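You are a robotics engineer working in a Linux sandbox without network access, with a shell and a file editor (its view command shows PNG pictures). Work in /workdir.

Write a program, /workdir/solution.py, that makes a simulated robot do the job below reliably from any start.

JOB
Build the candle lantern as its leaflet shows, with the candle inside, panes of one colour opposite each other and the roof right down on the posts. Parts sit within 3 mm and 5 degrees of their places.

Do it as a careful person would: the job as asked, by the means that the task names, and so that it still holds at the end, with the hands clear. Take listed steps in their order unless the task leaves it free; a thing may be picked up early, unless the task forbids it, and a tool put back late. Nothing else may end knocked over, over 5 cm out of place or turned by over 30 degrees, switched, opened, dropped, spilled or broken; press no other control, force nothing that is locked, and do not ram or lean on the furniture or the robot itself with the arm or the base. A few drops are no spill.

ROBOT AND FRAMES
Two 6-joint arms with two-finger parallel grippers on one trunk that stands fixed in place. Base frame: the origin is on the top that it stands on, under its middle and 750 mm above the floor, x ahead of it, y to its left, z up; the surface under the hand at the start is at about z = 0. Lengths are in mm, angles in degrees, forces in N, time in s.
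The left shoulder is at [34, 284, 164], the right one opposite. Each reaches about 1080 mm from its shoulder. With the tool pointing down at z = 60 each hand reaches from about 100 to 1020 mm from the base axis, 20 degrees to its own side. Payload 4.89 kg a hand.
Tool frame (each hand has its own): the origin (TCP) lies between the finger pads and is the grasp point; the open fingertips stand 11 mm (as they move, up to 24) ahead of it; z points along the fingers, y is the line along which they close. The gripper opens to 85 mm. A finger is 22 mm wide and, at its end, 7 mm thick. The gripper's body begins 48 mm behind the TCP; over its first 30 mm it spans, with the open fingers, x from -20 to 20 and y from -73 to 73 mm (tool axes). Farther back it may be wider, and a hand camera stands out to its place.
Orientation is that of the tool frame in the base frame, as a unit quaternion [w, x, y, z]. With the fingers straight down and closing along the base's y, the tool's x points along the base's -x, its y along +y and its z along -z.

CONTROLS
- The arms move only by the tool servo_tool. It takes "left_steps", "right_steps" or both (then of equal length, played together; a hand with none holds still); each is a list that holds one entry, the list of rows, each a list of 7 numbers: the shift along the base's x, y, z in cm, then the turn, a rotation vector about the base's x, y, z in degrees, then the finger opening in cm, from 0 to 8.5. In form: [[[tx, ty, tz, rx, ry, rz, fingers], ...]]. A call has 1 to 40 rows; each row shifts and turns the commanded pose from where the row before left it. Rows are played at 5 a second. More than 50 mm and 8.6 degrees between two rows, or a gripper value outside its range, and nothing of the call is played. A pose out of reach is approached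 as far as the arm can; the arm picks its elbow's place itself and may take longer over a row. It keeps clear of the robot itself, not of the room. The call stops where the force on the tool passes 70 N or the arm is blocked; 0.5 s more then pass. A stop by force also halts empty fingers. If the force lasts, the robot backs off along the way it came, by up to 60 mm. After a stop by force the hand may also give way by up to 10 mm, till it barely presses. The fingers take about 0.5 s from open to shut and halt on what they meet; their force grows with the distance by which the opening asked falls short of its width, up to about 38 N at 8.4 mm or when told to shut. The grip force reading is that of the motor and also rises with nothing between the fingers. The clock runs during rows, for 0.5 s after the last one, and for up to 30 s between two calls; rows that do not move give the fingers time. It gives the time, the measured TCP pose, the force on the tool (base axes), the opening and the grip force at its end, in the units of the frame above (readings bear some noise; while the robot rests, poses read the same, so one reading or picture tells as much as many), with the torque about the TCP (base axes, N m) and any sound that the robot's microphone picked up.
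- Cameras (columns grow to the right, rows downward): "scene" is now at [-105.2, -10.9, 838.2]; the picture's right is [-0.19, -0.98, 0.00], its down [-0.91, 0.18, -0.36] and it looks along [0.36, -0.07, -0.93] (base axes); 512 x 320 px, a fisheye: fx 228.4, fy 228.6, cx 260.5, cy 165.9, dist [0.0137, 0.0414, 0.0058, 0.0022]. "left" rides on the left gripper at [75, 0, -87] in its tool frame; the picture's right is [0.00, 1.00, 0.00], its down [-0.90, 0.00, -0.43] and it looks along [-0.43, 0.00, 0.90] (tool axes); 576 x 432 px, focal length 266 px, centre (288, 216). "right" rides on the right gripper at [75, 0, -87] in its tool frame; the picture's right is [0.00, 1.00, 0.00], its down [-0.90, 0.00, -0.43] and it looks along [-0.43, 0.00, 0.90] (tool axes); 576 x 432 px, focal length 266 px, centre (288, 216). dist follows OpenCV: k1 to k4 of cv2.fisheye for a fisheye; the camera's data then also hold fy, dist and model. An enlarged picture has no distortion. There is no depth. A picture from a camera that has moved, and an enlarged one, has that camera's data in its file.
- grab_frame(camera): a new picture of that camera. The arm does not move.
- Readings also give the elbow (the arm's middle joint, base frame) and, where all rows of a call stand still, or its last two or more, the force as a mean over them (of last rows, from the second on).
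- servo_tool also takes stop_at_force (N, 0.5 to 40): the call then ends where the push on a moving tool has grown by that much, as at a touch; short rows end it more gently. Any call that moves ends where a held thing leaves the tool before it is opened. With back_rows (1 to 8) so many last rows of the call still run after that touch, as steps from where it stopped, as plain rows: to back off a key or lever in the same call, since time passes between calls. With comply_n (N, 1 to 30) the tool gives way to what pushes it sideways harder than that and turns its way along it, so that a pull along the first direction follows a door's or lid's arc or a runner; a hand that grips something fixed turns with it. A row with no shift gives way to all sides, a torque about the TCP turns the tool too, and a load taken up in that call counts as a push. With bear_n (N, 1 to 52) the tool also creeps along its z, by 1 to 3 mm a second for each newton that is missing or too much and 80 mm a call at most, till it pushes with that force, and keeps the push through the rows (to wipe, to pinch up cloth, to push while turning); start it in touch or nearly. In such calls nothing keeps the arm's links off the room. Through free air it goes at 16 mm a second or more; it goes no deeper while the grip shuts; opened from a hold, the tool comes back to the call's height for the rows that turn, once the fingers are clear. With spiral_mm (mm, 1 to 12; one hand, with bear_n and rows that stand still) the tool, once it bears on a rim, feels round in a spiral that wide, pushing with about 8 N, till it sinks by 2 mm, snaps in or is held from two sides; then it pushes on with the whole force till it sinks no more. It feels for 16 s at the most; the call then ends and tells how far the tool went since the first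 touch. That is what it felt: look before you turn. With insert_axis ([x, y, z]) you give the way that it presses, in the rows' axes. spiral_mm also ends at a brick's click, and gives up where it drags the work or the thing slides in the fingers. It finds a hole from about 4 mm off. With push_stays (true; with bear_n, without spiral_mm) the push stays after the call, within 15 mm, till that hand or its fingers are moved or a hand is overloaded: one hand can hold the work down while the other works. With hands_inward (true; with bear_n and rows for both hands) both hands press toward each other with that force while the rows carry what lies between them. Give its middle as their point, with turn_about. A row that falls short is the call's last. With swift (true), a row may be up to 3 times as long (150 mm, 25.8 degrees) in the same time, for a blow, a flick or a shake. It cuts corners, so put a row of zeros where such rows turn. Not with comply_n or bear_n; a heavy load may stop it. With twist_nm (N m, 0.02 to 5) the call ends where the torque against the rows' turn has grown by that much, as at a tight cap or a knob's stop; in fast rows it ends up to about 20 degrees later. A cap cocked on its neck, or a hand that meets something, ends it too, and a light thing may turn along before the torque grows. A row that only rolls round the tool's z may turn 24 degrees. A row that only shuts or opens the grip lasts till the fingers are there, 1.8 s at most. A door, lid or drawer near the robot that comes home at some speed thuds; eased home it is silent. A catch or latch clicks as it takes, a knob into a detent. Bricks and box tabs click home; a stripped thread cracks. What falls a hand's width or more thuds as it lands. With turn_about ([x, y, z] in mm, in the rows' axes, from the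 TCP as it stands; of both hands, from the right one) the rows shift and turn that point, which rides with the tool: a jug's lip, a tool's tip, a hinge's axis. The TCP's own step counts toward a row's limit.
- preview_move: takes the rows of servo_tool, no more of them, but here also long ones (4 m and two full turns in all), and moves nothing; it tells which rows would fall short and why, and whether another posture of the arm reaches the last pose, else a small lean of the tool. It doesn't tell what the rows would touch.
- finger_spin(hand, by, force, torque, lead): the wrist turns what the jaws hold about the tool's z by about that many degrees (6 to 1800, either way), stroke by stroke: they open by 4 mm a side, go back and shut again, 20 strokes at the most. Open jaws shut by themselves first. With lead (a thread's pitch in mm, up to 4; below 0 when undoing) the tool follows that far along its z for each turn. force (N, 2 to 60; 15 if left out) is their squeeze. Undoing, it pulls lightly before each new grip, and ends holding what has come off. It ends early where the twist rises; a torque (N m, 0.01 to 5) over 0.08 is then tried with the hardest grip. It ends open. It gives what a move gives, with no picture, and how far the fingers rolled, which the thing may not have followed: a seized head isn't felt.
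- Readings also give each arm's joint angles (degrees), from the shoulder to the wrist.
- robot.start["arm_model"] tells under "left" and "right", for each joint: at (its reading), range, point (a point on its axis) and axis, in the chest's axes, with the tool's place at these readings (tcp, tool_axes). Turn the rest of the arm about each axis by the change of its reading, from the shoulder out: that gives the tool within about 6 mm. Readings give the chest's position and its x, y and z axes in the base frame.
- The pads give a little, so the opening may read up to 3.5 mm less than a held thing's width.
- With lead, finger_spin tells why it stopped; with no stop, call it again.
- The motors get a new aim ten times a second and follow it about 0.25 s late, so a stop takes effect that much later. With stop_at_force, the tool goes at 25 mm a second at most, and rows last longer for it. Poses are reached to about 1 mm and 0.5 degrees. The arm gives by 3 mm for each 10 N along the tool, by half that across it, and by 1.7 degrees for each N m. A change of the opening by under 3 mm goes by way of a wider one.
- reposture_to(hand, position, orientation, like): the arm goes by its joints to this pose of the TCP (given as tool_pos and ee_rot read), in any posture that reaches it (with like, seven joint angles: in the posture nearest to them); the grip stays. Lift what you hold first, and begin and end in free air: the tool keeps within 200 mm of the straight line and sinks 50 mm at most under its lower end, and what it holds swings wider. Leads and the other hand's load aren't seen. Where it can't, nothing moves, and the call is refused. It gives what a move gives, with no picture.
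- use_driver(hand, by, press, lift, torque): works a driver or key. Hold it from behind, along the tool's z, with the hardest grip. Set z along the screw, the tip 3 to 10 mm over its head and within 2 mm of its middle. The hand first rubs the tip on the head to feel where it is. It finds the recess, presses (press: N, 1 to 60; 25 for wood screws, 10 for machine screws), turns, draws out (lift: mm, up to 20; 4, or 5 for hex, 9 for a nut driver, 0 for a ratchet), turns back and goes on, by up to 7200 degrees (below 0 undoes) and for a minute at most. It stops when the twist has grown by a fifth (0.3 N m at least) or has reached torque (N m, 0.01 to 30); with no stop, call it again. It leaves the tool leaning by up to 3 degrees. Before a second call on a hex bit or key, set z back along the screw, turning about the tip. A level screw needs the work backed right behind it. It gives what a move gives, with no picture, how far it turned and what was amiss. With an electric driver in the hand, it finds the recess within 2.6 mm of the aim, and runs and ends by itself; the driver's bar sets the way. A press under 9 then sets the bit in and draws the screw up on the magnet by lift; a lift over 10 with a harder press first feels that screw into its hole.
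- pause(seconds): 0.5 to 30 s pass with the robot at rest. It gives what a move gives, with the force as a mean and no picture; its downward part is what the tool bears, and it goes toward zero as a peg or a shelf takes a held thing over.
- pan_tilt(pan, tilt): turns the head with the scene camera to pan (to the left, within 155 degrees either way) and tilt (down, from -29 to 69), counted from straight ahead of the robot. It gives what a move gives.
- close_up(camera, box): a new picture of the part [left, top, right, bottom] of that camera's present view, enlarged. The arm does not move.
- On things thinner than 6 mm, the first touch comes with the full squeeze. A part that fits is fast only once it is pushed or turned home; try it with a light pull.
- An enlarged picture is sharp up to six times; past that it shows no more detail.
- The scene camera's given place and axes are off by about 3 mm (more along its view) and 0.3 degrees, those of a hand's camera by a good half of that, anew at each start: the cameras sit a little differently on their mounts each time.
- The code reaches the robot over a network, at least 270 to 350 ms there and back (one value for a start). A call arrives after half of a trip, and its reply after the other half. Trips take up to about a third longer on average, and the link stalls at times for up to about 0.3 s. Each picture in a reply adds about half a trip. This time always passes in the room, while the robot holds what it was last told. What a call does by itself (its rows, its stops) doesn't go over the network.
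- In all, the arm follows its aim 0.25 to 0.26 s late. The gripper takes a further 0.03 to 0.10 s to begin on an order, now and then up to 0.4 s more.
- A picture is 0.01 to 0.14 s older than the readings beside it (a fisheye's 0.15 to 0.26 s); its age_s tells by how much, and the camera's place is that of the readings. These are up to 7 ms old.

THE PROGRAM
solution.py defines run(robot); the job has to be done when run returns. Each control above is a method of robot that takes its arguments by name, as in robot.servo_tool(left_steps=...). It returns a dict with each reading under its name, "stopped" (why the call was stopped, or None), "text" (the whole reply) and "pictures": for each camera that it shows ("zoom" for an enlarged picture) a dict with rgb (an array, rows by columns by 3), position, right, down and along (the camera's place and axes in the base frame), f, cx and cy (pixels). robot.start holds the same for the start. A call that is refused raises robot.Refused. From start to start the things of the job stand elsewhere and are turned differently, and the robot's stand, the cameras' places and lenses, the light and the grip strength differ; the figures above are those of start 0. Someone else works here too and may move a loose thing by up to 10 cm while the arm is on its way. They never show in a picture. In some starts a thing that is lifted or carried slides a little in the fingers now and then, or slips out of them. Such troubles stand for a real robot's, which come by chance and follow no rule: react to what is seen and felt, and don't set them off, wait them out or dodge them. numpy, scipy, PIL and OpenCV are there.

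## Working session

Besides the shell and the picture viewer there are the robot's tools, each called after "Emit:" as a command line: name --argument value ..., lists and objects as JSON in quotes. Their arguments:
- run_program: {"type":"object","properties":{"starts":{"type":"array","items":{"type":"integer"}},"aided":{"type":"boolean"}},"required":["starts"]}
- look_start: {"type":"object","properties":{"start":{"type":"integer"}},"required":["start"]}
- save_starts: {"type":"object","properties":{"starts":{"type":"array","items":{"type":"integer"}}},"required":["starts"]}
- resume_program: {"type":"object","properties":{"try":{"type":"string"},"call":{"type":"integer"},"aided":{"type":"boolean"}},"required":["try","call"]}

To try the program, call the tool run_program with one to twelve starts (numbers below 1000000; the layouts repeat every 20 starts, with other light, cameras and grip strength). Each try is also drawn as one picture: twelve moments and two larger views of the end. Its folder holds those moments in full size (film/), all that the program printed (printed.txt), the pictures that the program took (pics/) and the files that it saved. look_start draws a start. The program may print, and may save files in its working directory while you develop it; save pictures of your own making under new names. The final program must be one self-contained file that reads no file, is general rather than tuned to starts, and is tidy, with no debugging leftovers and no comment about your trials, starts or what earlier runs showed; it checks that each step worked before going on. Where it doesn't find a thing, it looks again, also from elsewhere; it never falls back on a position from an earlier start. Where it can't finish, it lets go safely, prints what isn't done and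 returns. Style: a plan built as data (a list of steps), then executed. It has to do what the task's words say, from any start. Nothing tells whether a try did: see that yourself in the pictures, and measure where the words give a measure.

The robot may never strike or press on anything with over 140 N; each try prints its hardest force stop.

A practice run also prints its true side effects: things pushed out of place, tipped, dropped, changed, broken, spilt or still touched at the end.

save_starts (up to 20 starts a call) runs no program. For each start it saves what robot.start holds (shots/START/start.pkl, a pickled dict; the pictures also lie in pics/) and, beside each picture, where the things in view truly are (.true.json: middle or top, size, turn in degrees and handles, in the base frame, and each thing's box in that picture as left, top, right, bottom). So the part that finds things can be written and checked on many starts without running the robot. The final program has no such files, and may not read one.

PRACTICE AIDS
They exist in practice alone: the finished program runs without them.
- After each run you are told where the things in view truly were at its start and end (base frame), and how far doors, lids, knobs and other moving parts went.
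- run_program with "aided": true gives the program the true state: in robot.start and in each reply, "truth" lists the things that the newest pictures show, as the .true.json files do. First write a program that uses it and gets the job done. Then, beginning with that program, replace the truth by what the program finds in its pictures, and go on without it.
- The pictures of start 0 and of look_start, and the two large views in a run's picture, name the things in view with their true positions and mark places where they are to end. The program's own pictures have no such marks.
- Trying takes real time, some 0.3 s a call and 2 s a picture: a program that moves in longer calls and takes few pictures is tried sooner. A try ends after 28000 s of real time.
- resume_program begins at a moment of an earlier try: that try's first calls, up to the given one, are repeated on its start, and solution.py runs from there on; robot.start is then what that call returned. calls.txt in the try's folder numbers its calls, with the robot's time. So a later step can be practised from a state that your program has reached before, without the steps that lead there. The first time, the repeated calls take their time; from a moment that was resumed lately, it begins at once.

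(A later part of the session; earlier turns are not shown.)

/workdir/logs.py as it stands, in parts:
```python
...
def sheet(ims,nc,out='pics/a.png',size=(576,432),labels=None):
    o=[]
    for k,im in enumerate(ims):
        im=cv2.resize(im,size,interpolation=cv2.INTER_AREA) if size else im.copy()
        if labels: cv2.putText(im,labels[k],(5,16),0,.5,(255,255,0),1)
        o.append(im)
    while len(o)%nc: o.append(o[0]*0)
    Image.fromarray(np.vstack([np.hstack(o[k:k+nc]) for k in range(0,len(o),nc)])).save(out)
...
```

View /workdir/runs/033_start1019/film.png

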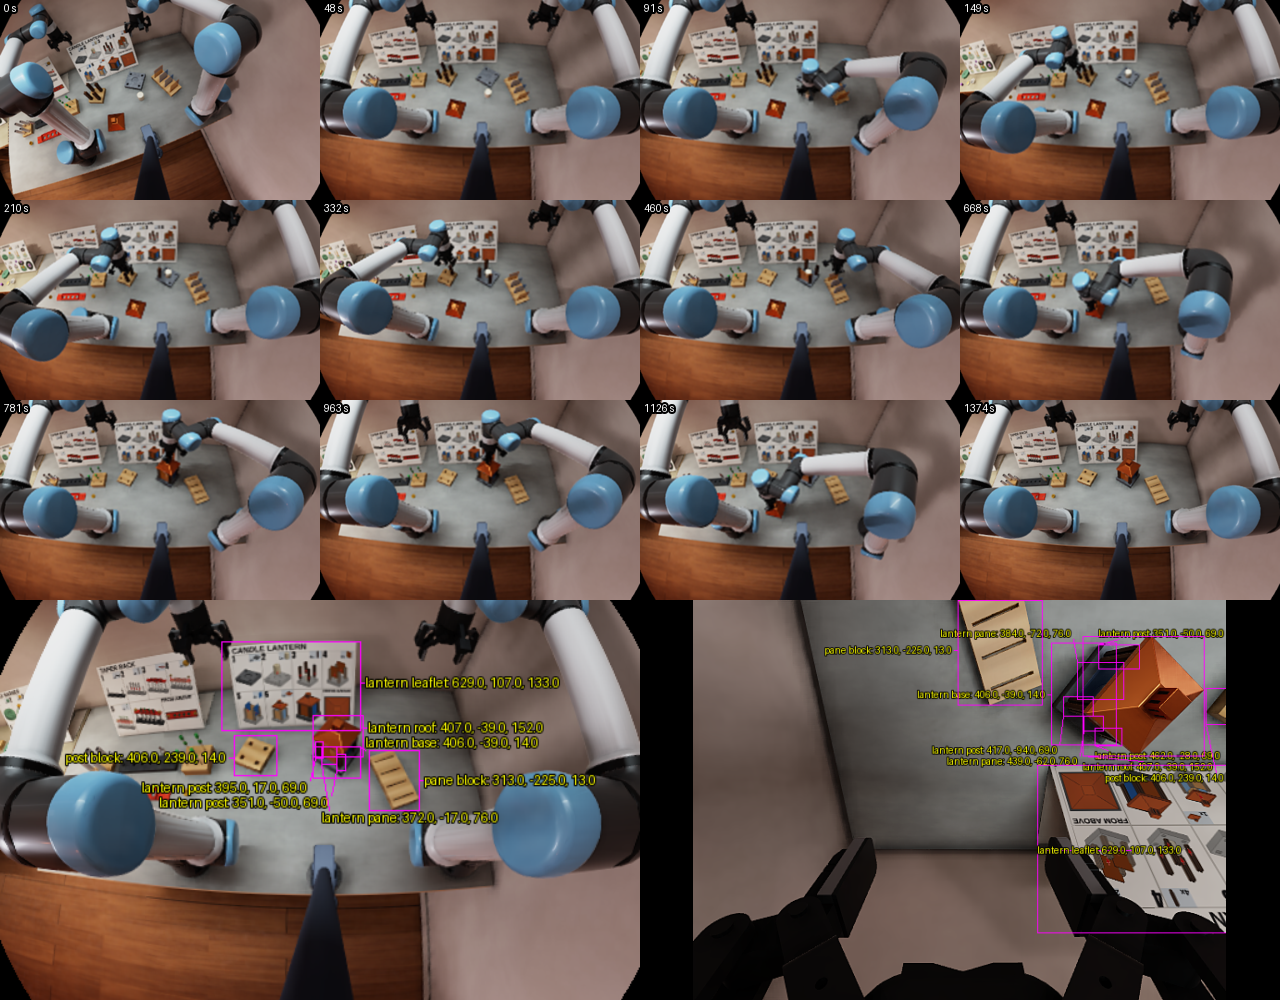

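```bash
cd /workdir; wc -l runs/033_start1019/calls.txt; tail -n 190 runs/033_start1019/calls.txt | cut -c1-200
```

```text
831 runs/033_start1019/calls.txt
642 1065.2 s servo_tool
643 1066.9 s servo_tool
644 1068.4 s servo_tool
645 1070.7 s servo_tool
646 1072.0 s servo_tool
647 1073.0 s servo_tool
648 1074.8 s servo_tool
649 1076.3 s servo_tool
650 1077.8 s servo_tool
651 1078.2 s close_up
652 1080.5 s servo_tool
653 1082.2 s servo_tool
654 1083.7 s servo_tool
655 1085.3 s servo_tool
656 1087.9 s servo_tool
657 1089.2 s servo_tool
658 1090.3 s servo_tool
659 1092.0 s servo_tool
660 1093.4 s servo_tool
661 1094.9 s servo_tool
662 1095.4 s close_up
663 1097.7 s servo_tool
664 1099.4 s servo_tool
665 1101.5 s servo_tool
666 1102.8 s servo_tool
667 1103.9 s servo_tool
668 1105.7 s servo_tool
669 1107.1 s servo_tool
670 1108.7 s servo_tool
671 1109.1 s close_up
672 1111.5 s servo_tool
673 1113.2 s servo_tool
674 1114.7 s servo_tool
675 1117.2 s servo_tool
676 1118.5 s servo_tool
677 1119.6 s servo_tool
678 1121.5 s servo_tool
679 1123.0 s servo_tool
680 1123.4 s close_up
681 1125.8 s servo_tool
682 1127.5 s servo_tool
683 1129.0 s servo_tool
684 1130.5 s servo_tool
685 1133.1 s servo_tool
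686 1134.4 s servo_tool
687 1135.6 s servo_tool
688 1137.3 s servo_tool
689 1137.7 s close_up
690 1140.0 s servo_tool
691 1141.7 s servo_tool
692 1144.2 s servo_tool
693 1145.6 s servo_tool
694 1146.7 s servo_tool
695 1148.5 s servo_tool
696 1148.9 s close_up
697 1151.3 s servo_tool
698 1153.0 s servo_tool
699 1154.5 s servo_tool
700 1156.0 s servo_tool
701 1158.6 s servo_tool
702 1159.9 s servo_tool
703 1160.3 s preview_move
704 1161.4 s servo_tool
705 1161.8 s preview_move
706 1165.0 s servo_tool
707 1166.4 s pan_tilt
708 1166.8 s preview_move
709 1168.6 s servo_tool
710 1169.1 s preview_move
711 1174.0 s servo_tool
712 1174.4 s grab_frame
713 1175.0 s grab_frame
714 1175.6 s close_up
715 1180.6 s preview_move
716 1181.1 s preview_move
717 1182.2 s servo_tool
718 1182.6 s preview_move
719 1186.1 s servo_tool
720 1186.5 s close_up
721 1188.7 s servo_tool
722 1190.4 s servo_tool
723 1190.8 s close_up
724 1193.4 s servo_tool
725 1194.8 s servo_tool
726 1195.8 s servo_tool
727 1197.6 s servo_tool
728 1199.1 s servo_tool
729 1199.5 s preview_move
730 1200.7 s servo_tool
731 1201.1 s preview_move
732 1203.3 s servo_tool
733 1204.7 s pan_tilt
734 1205.1 s preview_move
735 1206.8 s servo_tool
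736 1207.2 s preview_move
737 1210.5 s servo_tool
738 1211.0 s grab_frame
739 1211.6 s grab_frame
740 1212.3 s close_up
741 1220.3 s preview_move
742 1222.8 s servo_tool
743 1223.3 s preview_move
744 1225.7 s servo_tool
745 1226.1 s grab_frame
746 1226.8 s grab_frame
747 1227.4 s close_up
748 1236.5 s preview_move
749 1237.0 s preview_move
750 1241.0 s servo_tool
751 1241.5 s close_up
752 1242.3 s preview_move
753 1242.7 s preview_move
754 1248.0 s servo_tool
755 1248.5 s close_up
756 1249.3 s preview_move
757 1249.9 s preview_move
758 1256.8 s servo_tool
759 1257.2 s close_up
760 1257.8 s preview_move
761 1260.0 s servo_tool
762 1260.5 s preview_move
763 1264.4 s servo_tool
764 1266.5 s preview_move
765 1267.6 s servo_tool
766 1268.0 s preview_move
767 1269.0 s servo_tool
768 1270.4 s pan_tilt
769 1270.9 s preview_move
770 1273.2 s servo_tool
771 1273.6 s preview_move
772 1276.0 s servo_tool
773 1276.4 s grab_frame
774 1277.0 s grab_frame
775 1277.5 s close_up
776 1282.2 s preview_move
777 1282.5 s preview_move
778 1286.0 s servo_tool
779 1286.4 s close_up
780 1287.2 s preview_move
781 1287.7 s preview_move
782 1293.0 s servo_tool
783 1293.3 s close_up
784 1294.1 s preview_move
785 1294.6 s preview_move
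786 1301.5 s servo_tool
787 1301.9 s close_up
788 1302.6 s preview_move
789 1304.9 s servo_tool
790 1305.3 s preview_move
791 1309.3 s servo_tool
792 1311.8 s preview_move
793 1312.9 s servo_tool
794 1313.3 s preview_move
795 1314.4 s servo_tool
796 1315.8 s pan_tilt
797 1316.1 s preview_move
798 1318.4 s servo_tool
799 1318.9 s preview_move
800 1321.2 s servo_tool
801 1321.6 s grab_frame
802 1322.2 s grab_frame
803 1322.8 s close_up
804 1332.6 s preview_move
805 1333.1 s preview_move
806 1336.7 s servo_tool
807 1337.0 s close_up
808 1338.0 s preview_move
809 1338.5 s preview_move
810 1343.9 s servo_tool
811 1344.3 s close_up
812 1345.5 s preview_move
813 1346.1 s preview_move
814 1353.2 s servo_tool
815 1353.5 s close_up
816 1354.3 s preview_move
817 1356.7 s servo_tool
818 1357.3 s preview_move
819 1361.2 s servo_tool
820 1363.8 s preview_move
821 1364.9 s servo_tool
822 1365.4 s preview_move
823 1366.5 s servo_tool
824 1366.9 s preview_move
825 1368.0 s servo_tool
826 1368.5 s preview_move
827 1369.6 s servo_tool
828 1370.0 s preview_move
829 1371.7 s servo_tool
830 1372.1 s preview_move
831 1373.8 s servo_tool
```

```bash
cd /workdir; cat src/b_kit.py src/g_eyes.py
```

```text
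# ---------------------------------------------------------------- the kit

QUARTERS = [upright(0, 0, 0, yaw) for yaw in (0, 90, 180, 270)]
BLOCK_SOCKETS = [quarter * upright(30, 30, 9) for quarter in QUARTERS]
RACK_SLOTS = [upright(0, y, 8) for y in (-72, -24, 24, 72)]
RECESS = upright(0, 0, 23)
BASE_SOCKETS = [quarter * upright(40, 40, 9) for quarter in QUARTERS]
GROOVES = [quarter * upright(0, 40, 28) for quarter in QUARTERS]
POST_TOPS = upright(0, 0, 120)


def rectangle(long, wide, z, at=(0, 0)):
    return [(at[0] + i * long / 2, at[1] + j * wide / 2, z) for i, j in ((1, 1), (-1, 1), (-1, -1), (1, -1))]


def circle(diameter, z):
    return [(diameter / 2 * np.cos(a), diameter / 2 * np.sin(a), z) for a in np.radians(range(0, 360, 15))]


class Solid:
    """A convex piece of one stuff, given by rings of corners."""

    def __init__(self, stuff, *rings):
        self.stuff, self.corners = stuff, np.vstack(rings).astype(float)
        self.planes = np.unique(ConvexHull(self.corners).equations.round(4), axis=0)


def box(stuff, long, wide, low, high, at=(0, 0)):
    return Solid(stuff, rectangle(long, wide, low, at), rectangle(long, wide, high, at))


@dataclass(eq=False)
class Kind:
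    """A sort of thing. Its origin is the middle of its foot."""
    name: str
    size: tuple
    symmetry: int               # it looks the same after a turn by this angle
    solids: list = ()
    signs: dict = None          # for each tint, points of it that show the tint ("no ..." for those that don't)
    grip_height: float = 0      # of the grasp point above the foot
    width: float = 0            # between the fingers
    opening: float = 0          # of the fingers round it
    depth: float = 0            # how far a part travels inside its seat in the lantern, or in this holder
    rises: tuple = (0,)         # by how much higher it may be gripped
    most_lean: int = 32         # of the hand that grips it

    def balls(self):
        """Rows of x, y, z and radius, in its own axes, that about fill it."""
        size = np.array(self.size, float)
        radius = max(10, size.min() / 2)
        lines = [np.linspace(-half, half, 1 + int(np.ceil(half / radius)))
                 for half in np.maximum(size / 2 - radius * 0.7, 0)]
        return np.array([[x, y, z + size[2] / 2, radius] for x, y, z in itertools.product(*lines)])


def border(long, wide, z):
    """Points along the sides of a rectangle."""
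    return [(i * long / 2, j * wide / 2, z) for k in (-0.7, 0, 0.7) for i, j in ((k, 1), (k, -1), (1, k), (-1, k))]


BASE = Kind("base", (116, 116, 28), 90,
            [box("slate", 116, 116, 0, 27.4)] + [box("hole", 13.8, 13.8, 27.4, 27.5, seat.p) for seat in BASE_SOCKETS],
            {"slate": border(104, 104, 28), "no slate": border(140, 140, 28), "spot": rectangle(80, 80, 28)})
BLOCK = Kind("post block", (104, 104, 28), 90,
             [box("wood", 104.5, 104.5, 0, 28)] + [box("hole", 13.8, 13.8, 28, 28.1, seat.p) for seat in BLOCK_SOCKETS],
             {"wood": border(92, 92, 28), "no wood": border(128, 128, 28)}, depth=19)
RACK = Kind("pane rack", (92, 192, 26), 180,
            [box("wood", 92.5, 193, 0, 26.2)] + [box("hole", 72, 4.4, 26.2, 26.3, seat.p) for seat in RACK_SLOTS],
            {"wood": border(80, 180, 28) + border(80, 90, 28), "no wood": border(116, 216, 28)}, depth=18)
CANDLE = Kind("candle", (40, 40, 55), 30,
              [Solid("wax", circle(37, 0), circle(40, 1.5), circle(40, 54.5), circle(39, 55))],
              {"wax": circle(28, 55)[::3], "no wax": circle(60, 55)[::3]},
              grip_height=38, width=40, opening=62, depth=5, most_lean=48)
POST = Kind("post", (18, 18, 119), 90,
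            [box("dark", 12.5, 12.5, 0, 19), box("dark", 8, 8, 19, 119)]
            + [Solid("dark", *(rectangle(side, side, z, quarter([5.5, 5.5, 0])) for side, z in
                               ((7, 19), (7, 115), (4, 119)))) for quarter in QUARTERS],
            {"dark": [(0, 0, 46), (0, 0, 101)]}, grip_height=100, width=18, opening=36, depth=19)
PANE = Kind("pane", (70, 3, 96), 180, [box("glass", 70, 3, 0, 96)], {},
            grip_height=84, width=3, opening=20, depth=100, rises=(0, 15))
ROOF = Kind("roof", (107, 107, 64), 90,
            [Solid("copper", rectangle(106.5, 106.5, 0), rectangle(106.5, 106.5, 11), rectangle(30, 30, 40)),
             box("copper", 26, 26, 40, 64)],
            {"copper": border(90, 90, 14) + rectangle(50, 50, 28), "no copper": border(128, 128, 14)},
            grip_height=65, width=26, opening=50, depth=8)
SEATS = {(BLOCK, POST): BLOCK_SOCKETS, (RACK, PANE): RACK_SLOTS, (BASE, CANDLE): [RECESS], (BASE, POST): BASE_SOCKETS,
         (BASE, PANE): GROOVES, (BASE, ROOF): [POST_TOPS]}


@dataclass(eq=False)
class Thing:
    kind: Kind
    place: Pose = None          # in the axes of what carries it; None until it is found
    on: object = None           # another thing or an arm; None for the table
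    colour: str = ""
    taken: float = 0            # how far along the fingers its foot was when they shut

    @property
    def found(self):
        return self.place is not None and getattr(self.on, "found", True)

    @property
    def pose(self):
        return self.on.pose * self.place if self.on else self.place

    @property
    def slide(self):
        return self.place.p[2] - self.taken

    @property
    def middle(self):
        return self.pose(Z * self.kind.size[2] / 2)

    @property
    def corners(self):
        long, wide, high = self.kind.size
        return self.pose(rectangle(long, wide, 0) + rectangle(long, wide, high))

    def distance(self, points):
        """From the box round the thing."""
        beyond = np.abs((points - self.middle) @ self.pose.R) - np.array(self.kind.size) / 2
        return length(np.maximum(beyond, 0)) + np.minimum(beyond.max(-1), 0)



# ---------------------------------------------------------------- keeping track of the things

# So much of a thing's outline has to be where it should be: to find it, to follow it, and to follow it in the hand.
SEEN, SURE, HELD = 0.65, 0.55, 0.45
# Stances to look over the table from, one after the other: heading towards the other arm, reach, height, lean.
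LOOKOUTS = [(0, 404, 430, 28), (-12, 400, 400, 0), (-35, 400, 430, 28), (0, 440, 500, 40)]
# Views of the base that settle how a camera sits on its hand: yaws to choose from, distance, offset in the picture.
MOUNT_VIEWS = [((0, 15, -15), 270, 0), ((75, 60, 45, 90, 30), 270, 0.25), ((-75, -60, -45, -90, -30), 270, 0.25),
               ((0, 15, -15), 250, -0.35)]


def on_table(thing, span):
    """Spans for the fit of a thing that can only slide and turn on the table."""
    return [span, span, 0, 0, 0, 0 if thing.kind is CANDLE else span]


def merit(found):
    return found.support * min(1, len(found.edges.points) / 24) if found.edges else 0


class Eyes:
    """Keeps the room's things where the cameras show them."""

    def __init__(self, room):
        self.room, self.robot = room, room.robot

    def look(self, arm, *things):
        """A view from the hand, enlarged on these things."""
        if not things:
            return View(self.robot.grab_frame(camera=arm.name)["pictures"][arm.name], arm)
        whole = View(self.robot.start["pictures"][arm.name], arm)
        corners = [thing.corners for thing in self.room.things if thing in things or thing.on in things]
        pixels = np.clip(whole.project(np.vstack(corners)), 0, whole.size)
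        half = whole.size / 2 * np.clip(((np.ptp(pixels, axis=0) + 40) / whole.size).max(), 0.4, 1)
        middle = np.clip((pixels.min(0) + pixels.max(0)) / 2, half, whole.size - half)
        frame = [int(value) for value in (*(middle - half), *(middle + half))]
        return View(self.robot.close_up(camera=arm.name, box=frame)["pictures"]["zoom"], arm)

    def overview(self):
        """The middle of the head camera's view, which shows the table."""
        return View(self.robot.close_up(camera="scene", box=[156, 50, 356, 250])["pictures"]["zoom"])

    def survey(self, wanted):
        """Finds what stands on the table, looking from more and more places until the wanted things are found."""
        room, chart = self.room, Chart()
        self.robot.pan_tilt(pan=0, tilt=69)
        for lookout in LOOKOUTS:
            room.spread(*lookout)
            held = [room.held(arm) for arm in room.arms if room.held(arm)]
            for view in [self.look(arm) for arm in room.arms] + [self.overview()]:
                chart.add(view, room.arms, held)
            if lookout is LOOKOUTS[0] and not room.things:
                room.sides = [side * max(side * y, side * chart.open_to(side * 400, side))
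                              for y, side in zip(room.sides, (-1, 1))]
            missing = [thing for thing in room.kit if not thing.on and not self.locate(thing, chart) and wanted(thing)]
            if not missing and self.tell_colours(chart):
                return
        raise Trouble(f"cannot find the {missing[0].kind.name}" if missing else "cannot tell the panes' colours")

    def locate(self, thing, chart):
        """Puts the thing where the chart's views show it, and tells whether they do."""
        kept, room = thing.place, self.room
        others = [other for other in room.things if other is not thing and not other.on]

        def seen_at(holder, place, span):
            thing.on, thing.place = holder, place
            if not holder and any(other.distance(thing.middle) < 0 for other in others):
                return Fit(place)
            fits = [fit(view, room.things, thing, on_table(thing, span)) for view, *_ in chart.views]
            return max(fits, key=lambda one: merit(one) + 0.25 * (merit(one) > SEEN and bool(one.edges.view.hand)))

        guesses = [] if kept else [(holder, seat, 3, 1) for holder, seat in room.free_seats(thing.kind)]
        if thing.kind not in (POST, PANE):
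            signs, yaws = signs_of(thing, room.kit), np.arange(0, thing.kind.symmetry, 6) + (kept.yaw if kept else 0)
            guesses += [(None, pose, 12, score) for pose, score in chart.places(signs, yaws, kept and (kept.p, 140))]
            if kept:
                guesses += [(None, kept, 4, score + 0.05) for _, score in chart.places(signs, yaws[:1], (kept.p, 8), 1)]
        sights = [(seen_at(holder, place, span), score, holder, place) for holder, place, span, score in guesses]
        sights = [(merit(found) + score, holder, place if holder else found.pose)
                  for found, score, holder, place in sights if merit(found) > SEEN and score > 0.4]
        _, thing.on, thing.place = max(sights, key=lambda sight: sight[0], default=(0, None, kept))
        return bool(sights)

    def tell_colours(self, chart):
        """The two warmer of the panes are the amber ones. Tells whether the colours are known."""
        panes = [thing for thing in self.room.kit if thing.kind is PANE]
        if not panes[0].colour:
            warmth = np.array([chart.warmth(pane) for pane in panes])
            if not np.diff(np.sort(warmth))[1] > 0.2 or np.isnan(warmth).any():
                return False
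            for pane, value in zip(panes, warmth):
                pane.colour = "amber" if value > np.median(warmth) else "blue"
        return True

    def track(self, view, thing):
        """Measures anew where the thing stands."""
        near, far = (fit(view, self.room.things, thing, on_table(thing, span)) for span in (2, 11))
        found = far if far.support > near.support + 0.08 else near
        if found.support < SURE:
            raise Trouble(f"the {thing.kind.name} is not where it was")
        thing.place = found.pose

    def confirm(self, view, thing):
        """Makes sure, from too close to measure well, that the thing has stayed where it was."""
        found = fit(view, self.room.things, thing, on_table(thing, 2))
        if found.support < 0.3 or length(found.pose.p - thing.pose.p) > 3.5:
            raise Trouble(f"the {thing.kind.name} has moved")

    def follow_slide(self, view, part):
        """Measures how far the held part has slid along the fingers since it was taken."""
        arm, kept, fits = part.on, part.place, []
        for slide in range(0, 37, 6):
            part.place = kept.at_height(part.taken + slide)
            fits.append(fit(view, self.room.things, part, [0, 0, 3.5, 0, 0, 0], arm.pose, ends=True))
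        found = next(one for one in fits if one.contrast >= 0.65 * max(other.contrast for other in fits))
        slide = arm.pose.inverse()(found.pose.p)[2] - part.taken
        part.place = kept.at_height(part.taken + slide * (slide > 1.5)) if found.support > HELD else kept

    def follow_shift(self, view, part):
        """Measures how far the held part has shifted along the fingers' pads."""
        found = fit(view, self.room.things, part, [5, 0, 0, 0, 0, 0], ends=part.kind is PANE)
        if found.support > HELD and length(found.pose.p - part.pose.p) > 1:
            part.place = part.on.pose.inverse() * found.pose

    def calibrate(self, arm):
        """Finds how the camera sits on the hand, if it can view the base from several sides."""
        room, base, views = self.room, self.room.base, []
        for yaws, distance, offset in MOUNT_VIEWS:
            target = CAMERA_MOUNT(unit(np.array([offset, -0.12, 1])) * distance)
            options = []
            for (i, yaw), (j, lean) in itertools.product(enumerate(yaws), enumerate((15, 5, 25, 35))):
                pose = hand_pose(base.pose(28 * Z), yaw, lean) * Pose(-target)
                cost = 2 * i + 3 * j + 0.03 * abs(arm.stance(pose)[1] - 420)
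                options.append([Leg(arm, [pose], hand_balls(WIDE_OPEN), cost)])
            for leg in room.arrange(options) or []:
                room.travel(arm, leg.poses[0])
                views.append(self.look(arm, base))
        if len(views) < 3:
            return
        for spans in ([10, 10, 5, 0, 0, 6], on_table(base, 2)):
            for view in views:
                view.camera = view.tool * arm.mount
            fits = [fit(view, room.things, base, spans) for view in views]
            fits = [found for found in fits if found.support > SURE]
            if len(fits) < 3:
                raise Trouble("the base is not where it was")
            arm.mount, base.place = adjust_mount(CAMERA_MOUNT, fits)
        arm.calibrated = True
```

```bash
cd /workdir; sed -n 395,645p runs/033_start1019/calls.txt | awk '{printf "%s %s %s | ", $1,$2,substr($4,1,5)} NR%8==0{print ""}'; echo; ls runs/033_start1019/pics | grep png | tail -n 75 | tr '\n' ' '; cat runs/033_start1019/pics/$(ls runs/033_start1019/pics | grep json | tail -n 40 | head -1)
```

```text
395 665.9 close | 396 667.9 servo | 397 669.8 servo | 398 670.2 close | 399 671.0 previ | 400 673.1 servo | 401 673.5 previ | 402 676.8 servo | 
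403 677.2 close | 404 679.2 servo | 405 680.9 servo | 406 682.4 servo | 407 684.0 servo | 408 684.4 close | 409 687.0 servo | 410 688.6 servo | 
411 690.2 servo | 412 691.7 servo | 413 694.2 servo | 414 696.1 servo | 415 697.4 servo | 416 699.0 servo | 417 700.6 servo | 418 702.2 servo | 
419 703.7 servo | 420 704.1 close | 421 706.4 servo | 422 708.1 servo | 423 710.9 servo | 424 712.2 servo | 425 713.3 servo | 426 715.0 servo | 
427 716.5 servo | 428 716.9 close | 429 719.2 servo | 430 721.0 servo | 431 722.5 servo | 432 724.0 servo | 433 726.5 servo | 434 728.2 servo | 
435 729.5 servo | 436 731.0 servo | 437 732.7 servo | 438 734.2 servo | 439 734.6 close | 440 736.9 servo | 441 738.7 servo | 442 740.1 servo | 
443 741.7 servo | 444 744.6 servo | 445 745.9 servo | 446 747.0 servo | 447 748.8 servo | 448 750.2 servo | 449 751.7 servo | 450 752.2 close | 
451 754.6 servo | 452 756.3 servo | 453 758.9 servo | 454 760.7 servo | 455 762.0 servo | 456 763.6 servo | 457 765.3 servo | 458 766.9 servo | 
459 768.4 servo | 460 768.7 close | 461 771.1 servo | 462 772.8 servo | 463 774.3 servo | 464 775.8 servo | 465 778.6 servo | 466 779.9 servo | 
467 781.2 servo | 468 782.9 servo | 469 784.5 servo | 470 786.2 servo | 471 786.6 close | 472 789.0 servo | 473 790.7 servo | 474 792.2 servo | 
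475 794.7 servo | 476 796.5 servo | 477 797.8 servo | 478 798.2 previ | 479 799.3 servo | 480 799.8 previ | 481 803.0 servo | 482 803.4 close | 
483 810.2 servo | 484 812.0 servo | 485 813.5 servo | 486 814.0 close | 487 816.5 servo | 488 818.2 servo | 489 821.1 servo | 490 822.4 servo | 
491 823.5 servo | 492 825.2 servo | 493 826.7 servo | 494 828.2 servo | 495 828.6 close | 496 831.0 servo | 497 832.7 servo | 498 834.2 servo | 
499 836.3 servo | 500 837.6 servo | 501 838.8 servo | 502 840.5 servo | 503 842.1 servo | 504 842.4 close | 505 844.8 servo | 506 846.5 servo | 
507 848.0 servo | 508 849.5 servo | 509 852.1 servo | 510 853.4 servo | 511 854.5 servo | 512 856.4 servo | 513 857.9 servo | 514 858.3 close | 
515 860.7 servo | 516 862.4 servo | 517 863.9 servo | 518 865.4 servo | 519 868.0 servo | 520 869.3 servo | 521 870.4 servo | 522 872.1 servo | 
523 872.5 close | 524 874.8 servo | 525 876.5 servo | 526 878.0 servo | 527 880.6 servo | 528 881.9 servo | 529 883.0 servo | 530 884.7 servo | 
531 885.1 close | 532 887.5 servo | 533 889.2 servo | 534 890.7 servo | 535 892.2 servo | 536 894.9 servo | 537 896.2 servo | 538 897.3 servo | 
539 899.0 servo | 540 900.5 servo | 541 902.0 servo | 542 902.5 close | 543 904.8 servo | 544 906.5 servo | 545 908.0 servo | 546 910.6 servo | 
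547 912.0 servo | 548 912.4 previ | 549 913.5 servo | 550 913.9 previ | 551 917.0 servo | 552 918.4 pan_t | 553 918.8 previ | 554 921.1 servo | 
555 921.5 previ | 556 926.4 servo | 557 926.8 grab_ | 558 927.3 grab_ | 559 928.0 close | 560 932.6 previ | 561 933.0 previ | 562 934.2 servo | 
563 934.6 previ | 564 938.2 servo | 565 938.6 close | 566 940.8 servo | 567 942.6 servo | 568 944.0 servo | 569 945.6 servo | 570 946.0 close | 
571 948.5 servo | 572 950.2 servo | 573 951.7 servo | 574 954.0 servo | 575 955.5 servo | 576 956.6 servo | 577 958.3 servo | 578 958.7 close | 
579 961.2 servo | 580 962.9 servo | 581 964.4 servo | 582 965.9 servo | 583 968.5 servo | 584 969.9 servo | 585 971.0 servo | 586 972.7 servo | 
587 973.0 close | 588 975.5 servo | 589 977.2 servo | 590 980.0 servo | 591 981.3 servo | 592 982.4 servo | 593 984.2 servo | 594 985.7 servo | 
595 986.1 close | 596 988.4 servo | 597 990.2 servo | 598 991.6 servo | 599 993.1 servo | 600 995.7 servo | 601 997.0 servo | 602 998.1 servo | 
603 999.8 servo | 604 1001.4 servo | 605 1002.9 servo | 606 1003.3 close | 607 1005.6 servo | 608 1007.4 servo | 609 1008.9 servo | 610 1010.4 servo | 
611 1013.1 servo | 612 1014.4 servo | 613 1015.5 servo | 614 1017.2 servo | 615 1017.6 close | 616 1020.0 servo | 617 1021.7 servo | 618 1023.3 servo | 
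619 1024.8 servo | 620 1027.4 servo | 621 1028.8 servo | 622 1029.9 servo | 623 1031.6 servo | 624 1033.1 servo | 625 1034.6 servo | 626 1035.1 close | 
627 1037.6 servo | 628 1039.3 servo | 629 1040.8 servo | 630 1043.6 servo | 631 1044.9 servo | 632 1045.4 previ | 633 1046.4 servo | 634 1046.8 previ | 
635 1050.1 servo | 636 1050.5 close | 637 1057.5 servo | 638 1059.2 servo | 639 1060.7 servo | 640 1062.2 servo | 641 1062.6 close | 642 1065.2 servo | 
643 1066.9 servo | 644 1068.4 servo | 645 1070.7 servo | 
374_zoom.png 379_zoom.png 393_zoom.png 398_zoom.png 401_zoom.png 405_zoom.png 408_zoom.png 413_zoom.png 416_zoom.png 429_zoom.png 434_zoom.png 439_zoom.png 443_zoom.png 447_zoom.png 452_zoom.png 457_zoom.png 470_zoom.png 478_zoom.png 489_zoom.png 501_zoom.png 511_zoom.png 523_zoom.png 534_zoom.png 538_zoom.png 548_zoom.png 557_zoom.png 567_zoom.png 577_zoom.png 585_zoom.png 596_zoom.png 612_left.png 613_right.png 614_zoom.png 620_zoom.png 625_zoom.png 633_zoom.png 643_zoom.png 651_zoom.png 662_zoom.png 672_zoom.png 683_zoom.png 693_zoom.png 698_zoom.png 709_zoom.png 720_zoom.png 729_zoom.png 738_zoom.png 748_zoom.png 755_zoom.png 771_left.png 772_right.png 773_zoom.png 780_zoom.png 783_zoom.png 798_left.png 799_right.png 800_zoom.png 805_left.png 806_right.png 807_zoom.png 811_zoom.png 815_zoom.png 820_zoom.png 834_left.png 835_right.png 836_zoom.png 840_zoom.png 844_zoom.png 848_zoom.png 863_left.png 864_right.png 865_zoom.png 869_zoom.png 873_zoom.png 877_zoom.png {"position": [363.5, -100.5, 301.5], "right": [-0.8227, 0.5685, 0.0007], "down": [0.5165, 0.7468, 0.4188], "along": [0.2376, 0.3448, -0.9081], "f": 430.0, "cx": 288.8, "cy": 168.3, "age_s": 0.049}
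```

```bash
cd /workdir; cat src/d_arm.py; cat dbg.py src/dbg.py 2>/dev/null; cat mk.sh
```

```text
# ---------------------------------------------------------------- the arms

UPPER_ARM, FOREARM, WRIST_OFFSET, WRIST_LINK, HAND_LENGTH = 425, 392, 134, 100, 242
# Balls along each link (count, radius): column, shoulder, upper arm, elbow, forearm, three wrist links.
LINKS = [(3, 66), (3, 60), (8, 50), (4, 60), (10, 42), (4, 42), (4, 42), (5, 42)]
LINK_OF_BALL = np.repeat(np.arange(len(LINKS)), [count for count, _ in LINKS])
SHOULDER, UPPER, FORE, WRIST, HAND = 1, 2, 4, 6, 8


def hand_balls(opening):
    """Rows of x, y, z and radius in the tool's axes: fingers, body and camera."""
    half, tip = opening / 2, fingertip(opening)
    finger = [(x, half + 4 + k, tip - 5 - 14 * k, 5 + k) for k in range(3) for x in (-6, 6)]
    finger += [(0, half + 18, tip - 48, 13), (0, half / 2 + 40, -55, 15), (0, 48, -76, 19), (0, 18, -72, 24)]
    mirrored = [(x, -y, z, radius) for x, y, z, radius in finger]
    return np.array(finger + mirrored + [(80, 0, -98, 30), (48, 0, -108, 24)], float)


def in_reach(robot, paths):
    """Whether the robot itself finds that its arms can take these poses, one after the other."""
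    rows = {f"{arm.name}_steps": [arm.rows(poses)] for arm, poses in paths.items()}
    try:
        return "every row is in reach" in robot.preview_move(**rows)["text"]
    except robot.Refused:
        return False


class Arm:
    """One arm: its readings, where its links are for a pose of the tool, and its moves."""

    def __init__(self, robot, name):
        self.robot, self.name = robot, name
        self.side = 1 if name == "left" else -1
        self.foot = np.add(robot.start["chest position"], robot.start["arm_model"][name]["point"][0])
        self.read(robot.start)
        self.aim, self.opening = self.pose, WIDE_OPEN
        self.mount, self.calibrated = CAMERA_MOUNT, False

    def read(self, reply):
        w, *xyz = reply[f"{self.name}_ee_rot"]
        self.pose = Pose(reply[f"{self.name}_tool_pos"], Rotation.from_quat([*xyz, w]).as_matrix())
        self.width = reply[f"{self.name}_grip_width"]

    def bearing(self, wrist):
        """Heading (radians) and reach of the arm with its wrist at this offset from the foot."""
        reach = np.sqrt(np.maximum(wrist[..., 0] ** 2 + wrist[..., 1] ** 2 - WRIST_OFFSET ** 2, 1))
        return np.arctan2(wrist[..., 1], wrist[..., 0]) + self.side * np.arctan2(WRIST_OFFSET, reach), reach

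    def balls(self, poses, carried):
        """Centres (pose, ball, 3), radii and links of balls that cover the arm, and which poses it can take."""
        p, R = np.array([pose.p for pose in poses]), np.array([pose.R for pose in poses])
        along = R[:, :, 2]
        wrist = p - HAND_LENGTH * along - self.foot
        heading, reach = self.bearing(wrist)
        ahead = np.stack([np.cos(heading), np.sin(heading), 0 * heading], -1)
        inward = -self.side * np.cross(Z, ahead)
        link = unit(np.cross(along, np.cross(Z, ahead)))
        end = wrist - WRIST_LINK * link - WRIST_OFFSET * inward
        span = length(end)
        pitch = np.arctan2(end[:, 2], (end * ahead).sum(-1)) + np.arccos(
            np.clip((UPPER_ARM ** 2 + span ** 2 - FOREARM ** 2) / (2 * UPPER_ARM * span), -1, 1))
        elbow = UPPER_ARM * (np.cos(pitch)[:, None] * ahead + np.sin(pitch)[:, None] * Z)
        possible = ((reach > 50) & (span > 130) & (span < 800) & (np.abs(heading) < 2.8)
                    & ((R[:, :, 0] * link).sum(-1) < 0.96) & (np.abs((along * inward).sum(-1)) < 0.9))
        ends = [(0 * end - 100 * Z, 0 * end + 15 * Z), (60 * inward, 150 * inward),
                (138 * inward + elbow * 0.14, 138 * inward + elbow), (elbow + 147 * inward, elbow + 15 * inward),
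                (elbow + 7 * inward, end + 7 * inward), (end + 7 * inward, end + WRIST_OFFSET * inward),
                (wrist - 115 * link, wrist + 10 * link), (wrist - 15 * along, wrist + 135 * along)]
        links = [self.foot + np.linspace(a, b, count, axis=1) for (a, b), (count, _) in zip(ends, LINKS)]
        centres = np.concatenate(links + [p[:, None] + carried[:, :3] @ R.transpose(0, 2, 1)], 1)
        radii = np.append([LINKS[k][1] for k in LINK_OF_BALL], carried[:, 3])
        return centres, radii, np.append(LINK_OF_BALL, [HAND] * len(carried)), possible

    def stance(self, pose):
        """Heading, reach, height, and the hand's yaw (from the heading), lean and roll."""
        heading, reach = self.bearing(pose(-HAND_LENGTH * Z) - self.foot)
        yaw, lean, roll = hand_angles(pose)
        return np.array([np.degrees(heading), reach, pose.p[2], wrap(yaw - np.degrees(heading)), lean, roll])

    def pose_in(self, stance):
        heading, reach, height, yaw, lean, roll = stance
        wrist = upright(*self.foot, heading)([reach, -self.side * WRIST_OFFSET, 0])
        pose = hand_pose(wrist, heading + yaw, lean, roll)
        return Pose(pose(HAND_LENGTH * Z), pose.R).at_height(height)

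    def path(self, start, way, step=40.0, swing=7.5):
        """Poses through the way: straight over short stretches, else swinging round the foot."""
        poses = []
        for goal in way:
            first, last = self.stance(start), self.stance(goal)
            straight = length((goal.p - start.p)[:2]) < 80

            def between(share):
                pose = self.pose_in(first + share * (last - first))
                return Pose(start.p + share * (goal.p - start.p), pose.R) if straight else pose

            samples = [between(share) for share in np.linspace(0, 1, 7)]
            need = max(max(length(b.p - a.p) / step, angle_between(a, b) / swing)
                       for a, b in zip(samples, samples[1:]))
            count = max(1, int(np.ceil(6 * need)))
            poses += [between(k / count) for k in range(1, count)] + [goal]
            start = goal
        return poses

    def rows(self, poses):
        return [[float(value) for value in (*(b.p - a.p) / 10, *turn_vector(b.R @ a.R.T), self.opening / 10)]
                for a, b in zip([self.aim] + poses, poses)]

    def reaches(self, way):
        return in_reach(self.robot, {self: self.path(self.aim, way, 80, 15)})

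    def move(self, *way, step=40.0, rest=0, touch=None):
        """Goes the way. With touch (N) it tells whether it got through; any other stop is trouble."""
        poses = self.path(self.aim, way, step)
        poses += [poses[-1] if poses else self.aim] * rest
        options = {"stop_at_force": touch} if touch else {}
        for first in range(0, len(poses), 40):
            stretch = poses[first:first + 40]
            reply = self.robot.servo_tool(**{f"{self.name}_steps": [self.rows(stretch)]}, **options)
            self.read(reply)
            if touch and "as much as was asked" in (reply["stopped"] or ""):
                played = self.path(self.aim, stretch, 0.5)
                self.aim = min(played, key=lambda pose: length(pose.p - self.pose.p))
                return False
            self.aim = stretch[-1]
            if reply["stopped"] or length(self.pose.p - self.aim.p) > 15:
                self.aim = self.pose
                raise Trouble(f"the {self.name} arm stopped short: {reply['stopped'] or 'out of reach'}")
        return True

    def settle(self, goal, step=40.0):
        """Goes to the goal and makes up for what the readings still lack."""
        self.move(goal, step=step, rest=3)
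        for _ in range(2):
            if (length((self.pose([0 * Z, 90 * Z]) - goal([0 * Z, 90 * Z])) / [0.6, 0.6, 1.2]) < 1).all():
                break
            self.aim = self.pose
            self.move(goal, rest=2)

    def set_fingers(self, opening):
        self.opening = opening
        self.move(rest=3)



# ======== debug layer ========
import pickle, time, traceback
LOG=[]; NOTES=[]; CTX={'tag':'','room':None,'step':''}
TN={'lantern base':BASE,'post block':BLOCK,'pane block':RACK,'lantern candle':CANDLE,'lantern roof':ROOF,'lantern post':POST,'lantern pane':PANE}
def note(*a):
    s=' '.join(str(np.round(x,1)) if isinstance(x,(np.ndarray,float)) else str(x) for x in a)
    NOTES.append(f"[{len(LOG)-1} t={CTX.get('t',0):.0f}] "+s)
class Spy:
    def __init__(s,r): s.r=r; s.start=r.start; s.Refused=r.Refused
    def __getattr__(s,n):
        f=getattr(s.r,n)
        def call(**k):
            rep=f(**k); CTX['t']=rep.get('t',CTX.get('t',0))
            if n in('grab_frame','close_up'):
                room=CTX['room']; pic=list(rep['pictures'].values())[0]
                h={a.name:a for a in room.arms}.get(k['camera'])
                d={q:v for q,v in pic.items() if q!='rgb'}; d['png']=cv2.imencode('.png',pic['rgb'])[1]
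                things=[(t.kind.name,t.colour,t.pose.p,t.pose.R,'arm' if isinstance(t.on,Arm) else t.on and t.on.kind.name) for t in room.things]
                LOG.append(dict(tag=CTX['tag'],step=CTX['step'],hand=h and h.name,tool=h and (h.pose.p,h.pose.R),width=h and h.width,pic=d,truth=rep.get('truth',[]),things=things,
                    arms=[(a.pose.p,a.pose.R) for a in room.arms],mount=h and (h.mount.p,h.mount.R),keys=list(rep)[:40] if len(LOG)<4 else None))
            elif n=='servo_tool' and rep['stopped'] and 'as much as was asked' not in rep['stopped']: note('STOPPED',rep['stopped'][:150])
            elif n=='preview_move' and 'every row is in reach' not in rep['text']: note('REFUSED',list(k),len(list(k.values())[0][0]),rep['text'][:260].replace('\n',' '))
            return rep
        return call
def true_of(t):
    c=[u for u in LOG[-1]['truth'] if TN.get(u['name']) is t.kind] if LOG else []
    return min(c,key=lambda u:length(u['centre']-t.middle)) if c else None
def err(t,R=np.eye(3)):
    u=true_of(t)
    return 'unseen' if u is None else f"{np.round((t.middle-u['centre'])@R,1)} yaw {wrap(t.pose.yaw-u['yaw'],t.kind.symmetry)*(t.kind is not CANDLE):.1f} tilt {u['tilt']}"
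def wrap_method(cls,name,before=None,after=None,static=False):
    f=getattr(cls,name)
    def g(*a,**k):
        old=CTX['tag']
        if before: before(*a,**k)
        try: r=f(*a,**k)
        finally: CTX['tag']=old
        if after: after(r,*a,**k)
        return r
    setattr(cls,name,staticmethod(g) if static else g)
def tag(s):
    def b(*a,**k): CTX['tag']=s
    return b
_fit=fit; FITS=[]
def fit(*a,**k):
    r=_fit(*a,**k); FITS.append(r); del FITS[:-7]; return r
wrap_method(Eyes,'survey',tag('survey'),lambda r,s,*a:note('survey',np.array(s.room.sides),[(t.kind.name[-4:],np.round(t.pose.p[:2]).tolist(),round(t.pose.yaw)) for t in s.room.things if not t.on],[t.colour[:1] for t in s.room.kit if t.kind is PANE]))
wrap_method(Eyes,'calibrate',tag('cal'),lambda r,s,arm:note('cal',arm.name,(CAMERA_MOUNT.inverse()*arm.mount).p,[round(float(f.support),2) for f in FITS[-4:]],err(s.room.base)))
_track=Eyes.track
def track(s,view,t):
    p=t.place
    try: _track(s,view,t)
    finally: note(' track',CTX['tag'],t.kind.name[-5:],[round(float(f.support),2) for f in FITS[-2:]],len(FITS[-1].edges.points) if FITS[-1].edges else 0,'moved',float(length(t.place.p-p.p)),'err',err(t,turn(Z*hand_angles(view.tool)[0])))
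Eyes.track=track
_confirm=Eyes.confirm
def confirm(s,view,t):
    try: _confirm(s,view,t)
    finally: note(' confirm',t.kind.name[-5:],round(float(FITS[-1].support),2),float(length(FITS[-1].pose.p-t.pose.p)))
Eyes.confirm=confirm
def _wrapslide(name):
    f0=getattr(Eyes,name)
    def slide(s,view,t):
        u=true_of(t); R=view.tool.R; e0=u and (u['centre']-t.middle)@R; p=t.pose.p; f0(s,view,t)
        F=FITS[-7:] if name=='follow_slide' else FITS[-1:]
        f=next(o for o in F if o.contrast>=.65*max(q.contrast for q in F))
        note(' slide'+'L'*(CTX['tag']=='lift'),t.kind.name,'lean',round(hand_angles(view.tool)[1]),'true',e0,'tilt',u and u['tilt'],'fit',((f.pose.p-p)@R)[::2],round(float(f.support),2),'used',float(length(t.pose.p-p)),'w',t.on.width)
    setattr(Eyes,name,slide)
_wrapslide('follow_slide'); _wrapslide('follow_shift')
def b_take(s,arm,part,place,hold):
    CTX['tag']='take'; note('TAKE',part.kind.name,arm.name,part.pose.p[:2],np.round(hand_angles(Thing(part.kind,place,part.on).pose*hold)),'h',hold.p[2])
wrap_method(Builder,'take',b_take)
wrap_method(Builder,'put',tag('put'))
wrap_method(Builder,'lift',tag('lift'))
wrap_method(Builder,'check',tag('check'),lambda r,s,arm,part:note(' check',part.kind.name,round(float(FITS[-1].support),2),FITS[-1].pose.p-part.pose.p,'err',err(part)))
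wrap_method(Builder,'insert',None,lambda r,arm,part,goal,depth:note(' insert' if r<min(.7*depth,25) else ' JAM',part.kind.name,(arm.pose.p-goal.p)@turn(Z*hand_angles(goal)[0]),arm.force),static=True)
def b_step(s,step): CTX['step']=step.text
wrap_method(Builder,'carry_out',b_step)
_read=Arm.read
def read(s,reply): _read(s,reply); s.force=np.array(reply.get(f"{s.name}_mean force", reply[f"{s.name}_force"]))
Arm.read=read
_init=Room.__init__
def init(s,robot): _init(s,robot); CTX['room']=s
Room.__init__=init
_print=print
def print(*a): note('PRINT',*a); _print(*a)
_run=run
def run(robot):
    try: _run(Spy(robot))
    except Exception: note(traceback.format_exc()); _print(traceback.format_exc()[-600:])
    finally:
        note('cpu',time.process_time())
        pickle.dump(LOG,open('log.pkl','wb')); open('notes.txt','w').write('\n'.join(NOTES)+'\n')
#!/bin/bash
cd /workdir
python3 -c "
import glob
open('final.py','w').write('\n\n\n'.join(open(f).read().strip('\n') for f in sorted(glob.glob('src/*.py')))+'\n')"
if [ "$1" = final ]; then cp final.py solution.py; else cat final.py dbg.py $1 > solution.py; fi
python3 -c "exec(open('solution.py').read())" && wc final.py
```

```bash
cd /workdir; cat > /tmp/sheet.py <<'E'
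import sys,glob
from PIL import Image, ImageDraw
run=sys.argv[1]; names=sys.argv[3:]; cols=int(sys.argv[2])
W,H=400,300
im=Image.new('RGB',(W*cols,H*((len(names)+cols-1)//cols)))
for i,n in enumerate(names):
    f=glob.glob(f'runs/{run}/pics/{n}_*.png')[0]
    p=Image.open(f).convert('RGB').resize((W,H)); ImageDraw.Draw(p).text((4,4),n,fill=(255,255,0)); im.paste(p,(W*(i%cols),H*(i//cols)))
im.save('/tmp/sheet.png')
E
python3 /tmp/sheet.py 033_start1019 4 434 443 447 452 457 470 534 538 548 620 755 780 783; ./mk.sh
```

```text
 1375  8430 68833 final.py
```

View /tmp/sheet.png

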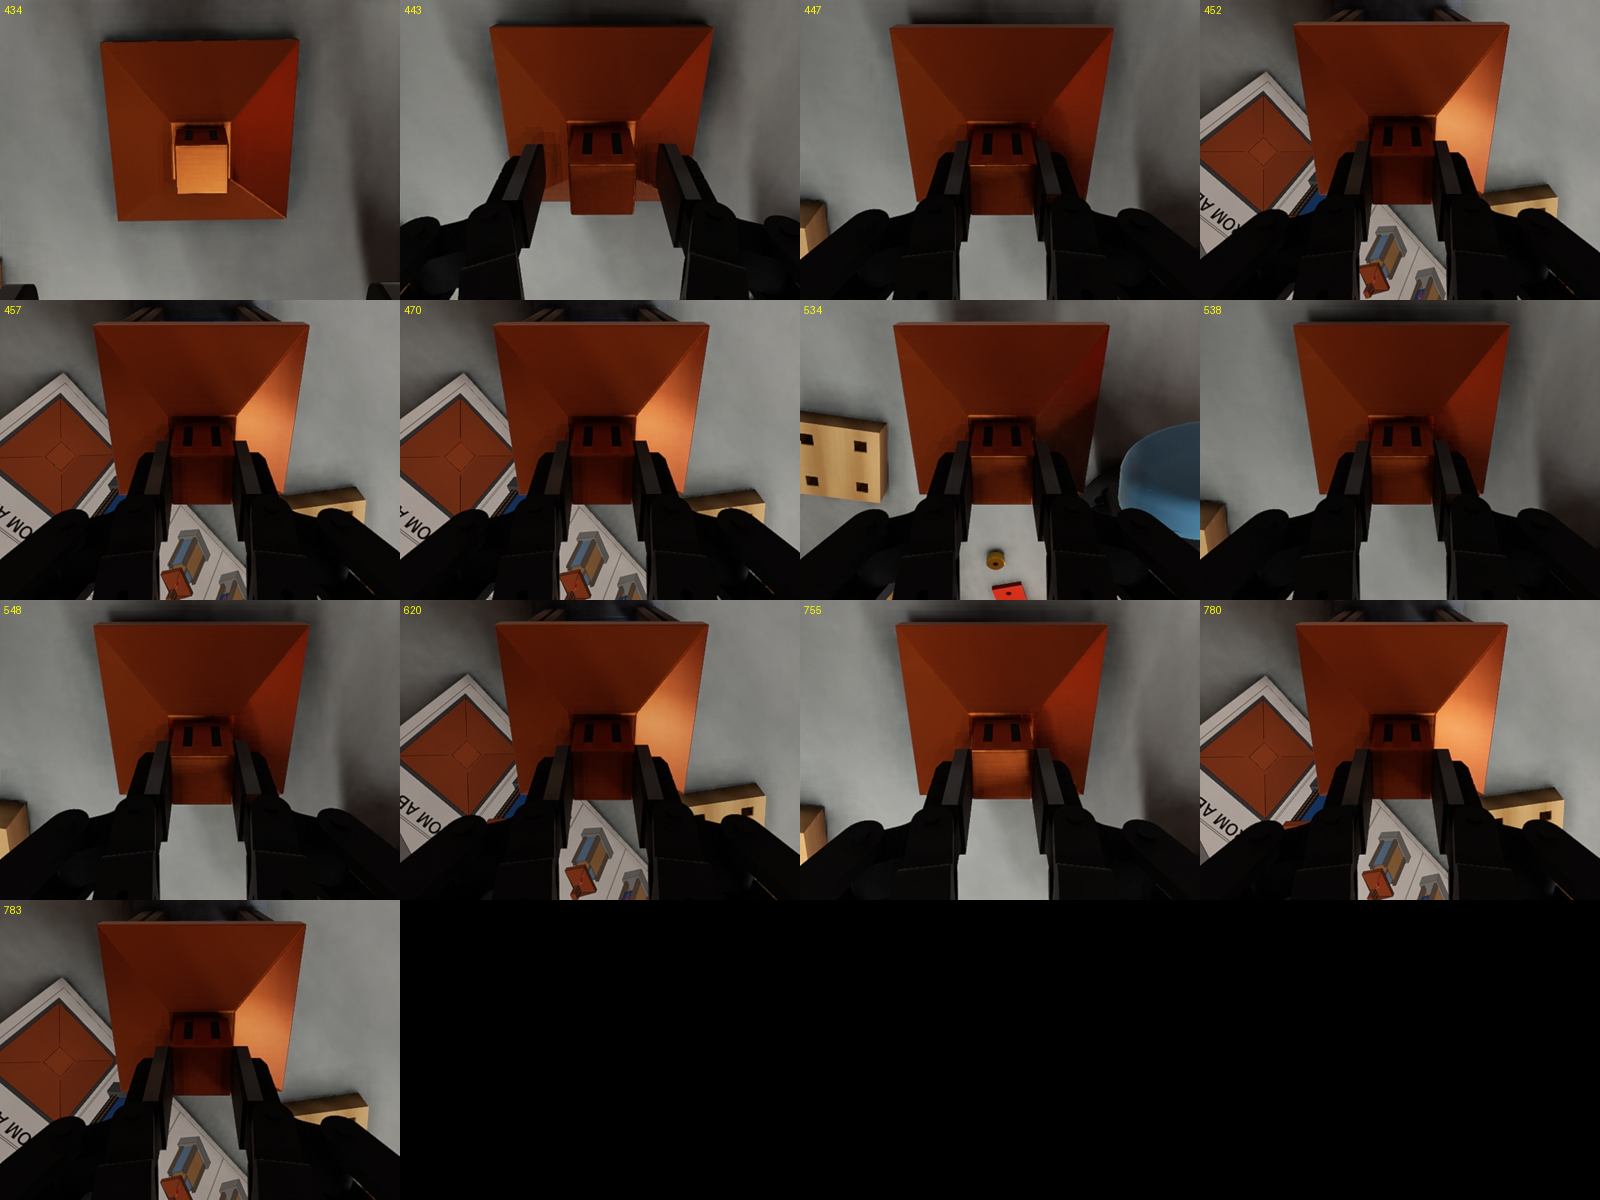

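Emit:
run_program --starts '[1019]' --aided true

```text
start 1019: the program ran to its end; ended at 719 s after 433 calls; force stops 0; side effects: none; picture: runs/034_start1019/film.png
truly, at the start (base frame, mm): lantern base middle [406.0, -39.0, 14.0], turned -124.0 degrees; lantern post middle [421.0, 199.0, 69.0], turned -114.0 degrees; lantern post middle [446.0, 254.0, 69.0], turned -114.0 degrees; lantern post middle [391.0, 279.0, 69.0], turned -114.0 degrees; lantern post middle [366.0, 224.0, 69.0], turned -114.0 degrees; lantern pane middle [246.0, -250.0, 56.0], turned -69.0 degrees; lantern pane middle [291.0, -233.0, 56.0], turned -69.0 degrees; lantern pane middle [381.0, -199.0, 56.0], turned -69.0 degrees; lantern pane middle [336.0, -216.0, 56.0], turned -69.0 degrees; lantern candle middle [275.0, -37.0, 28.0], turned 75.0 degrees; lantern roof middle [184.0, 164.0, 32.0], turned 76.0 degrees; lantern leaflet middle [629.0, 107.0, 133.0], turned -89.0 degrees; wick rod middle [419.0, 416.0, 71.0], turned 90.0 degrees; wick rod middle [417.0, 472.0, 71.0], turned 90.0 degrees; pane block middle [314.0, -225.0, 13.0], turned -69.0 degrees; wick rod middle [363.0, 418.0, 71.0], turned 90.0 degrees
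truly, at the end (base frame, mm): lantern base middle [406.0, -39.0, 14.0], turned -124.0 degrees; lantern post middle [418.0, -94.0, 69.0], turned -124.0 degrees; lantern post middle [462.0, -28.0, 69.0], turned -124.0 degrees; lantern post middle [395.0, 17.0, 69.0], turned -124.0 degrees; lantern post middle [351.0, -50.0, 69.0], turned -124.0 degrees; lantern pane middle [373.0, -17.0, 76.0], turned 56.0 degrees; lantern pane middle [384.0, -71.0, 76.0], turned -34.0 degrees; lantern pane middle [439.0, -61.0, 76.0], turned 56.0 degrees; lantern pane middle [428.0, -5.0, 76.0], turned -34.0 degrees; lantern candle middle [406.0, -38.0, 51.0], turned 72.0 degrees; lantern roof middle [407.0, -38.0, 152.0], turned 56.0 degrees; wick rod middle [419.0, 416.0, 71.0], turned 90.0 degrees; wick rod middle [363.0, 418.0, 71.0], turned 90.0 degrees; wick rod middle [361.0, 472.0, 71.0], turned 90.0 degrees; post block middle [406.0, 239.0, 14.0], turned -114.0 degrees; lantern leaflet middle [629.0, 107.0, 133.0], turned -89.0 degrees
The lantern is built.
```

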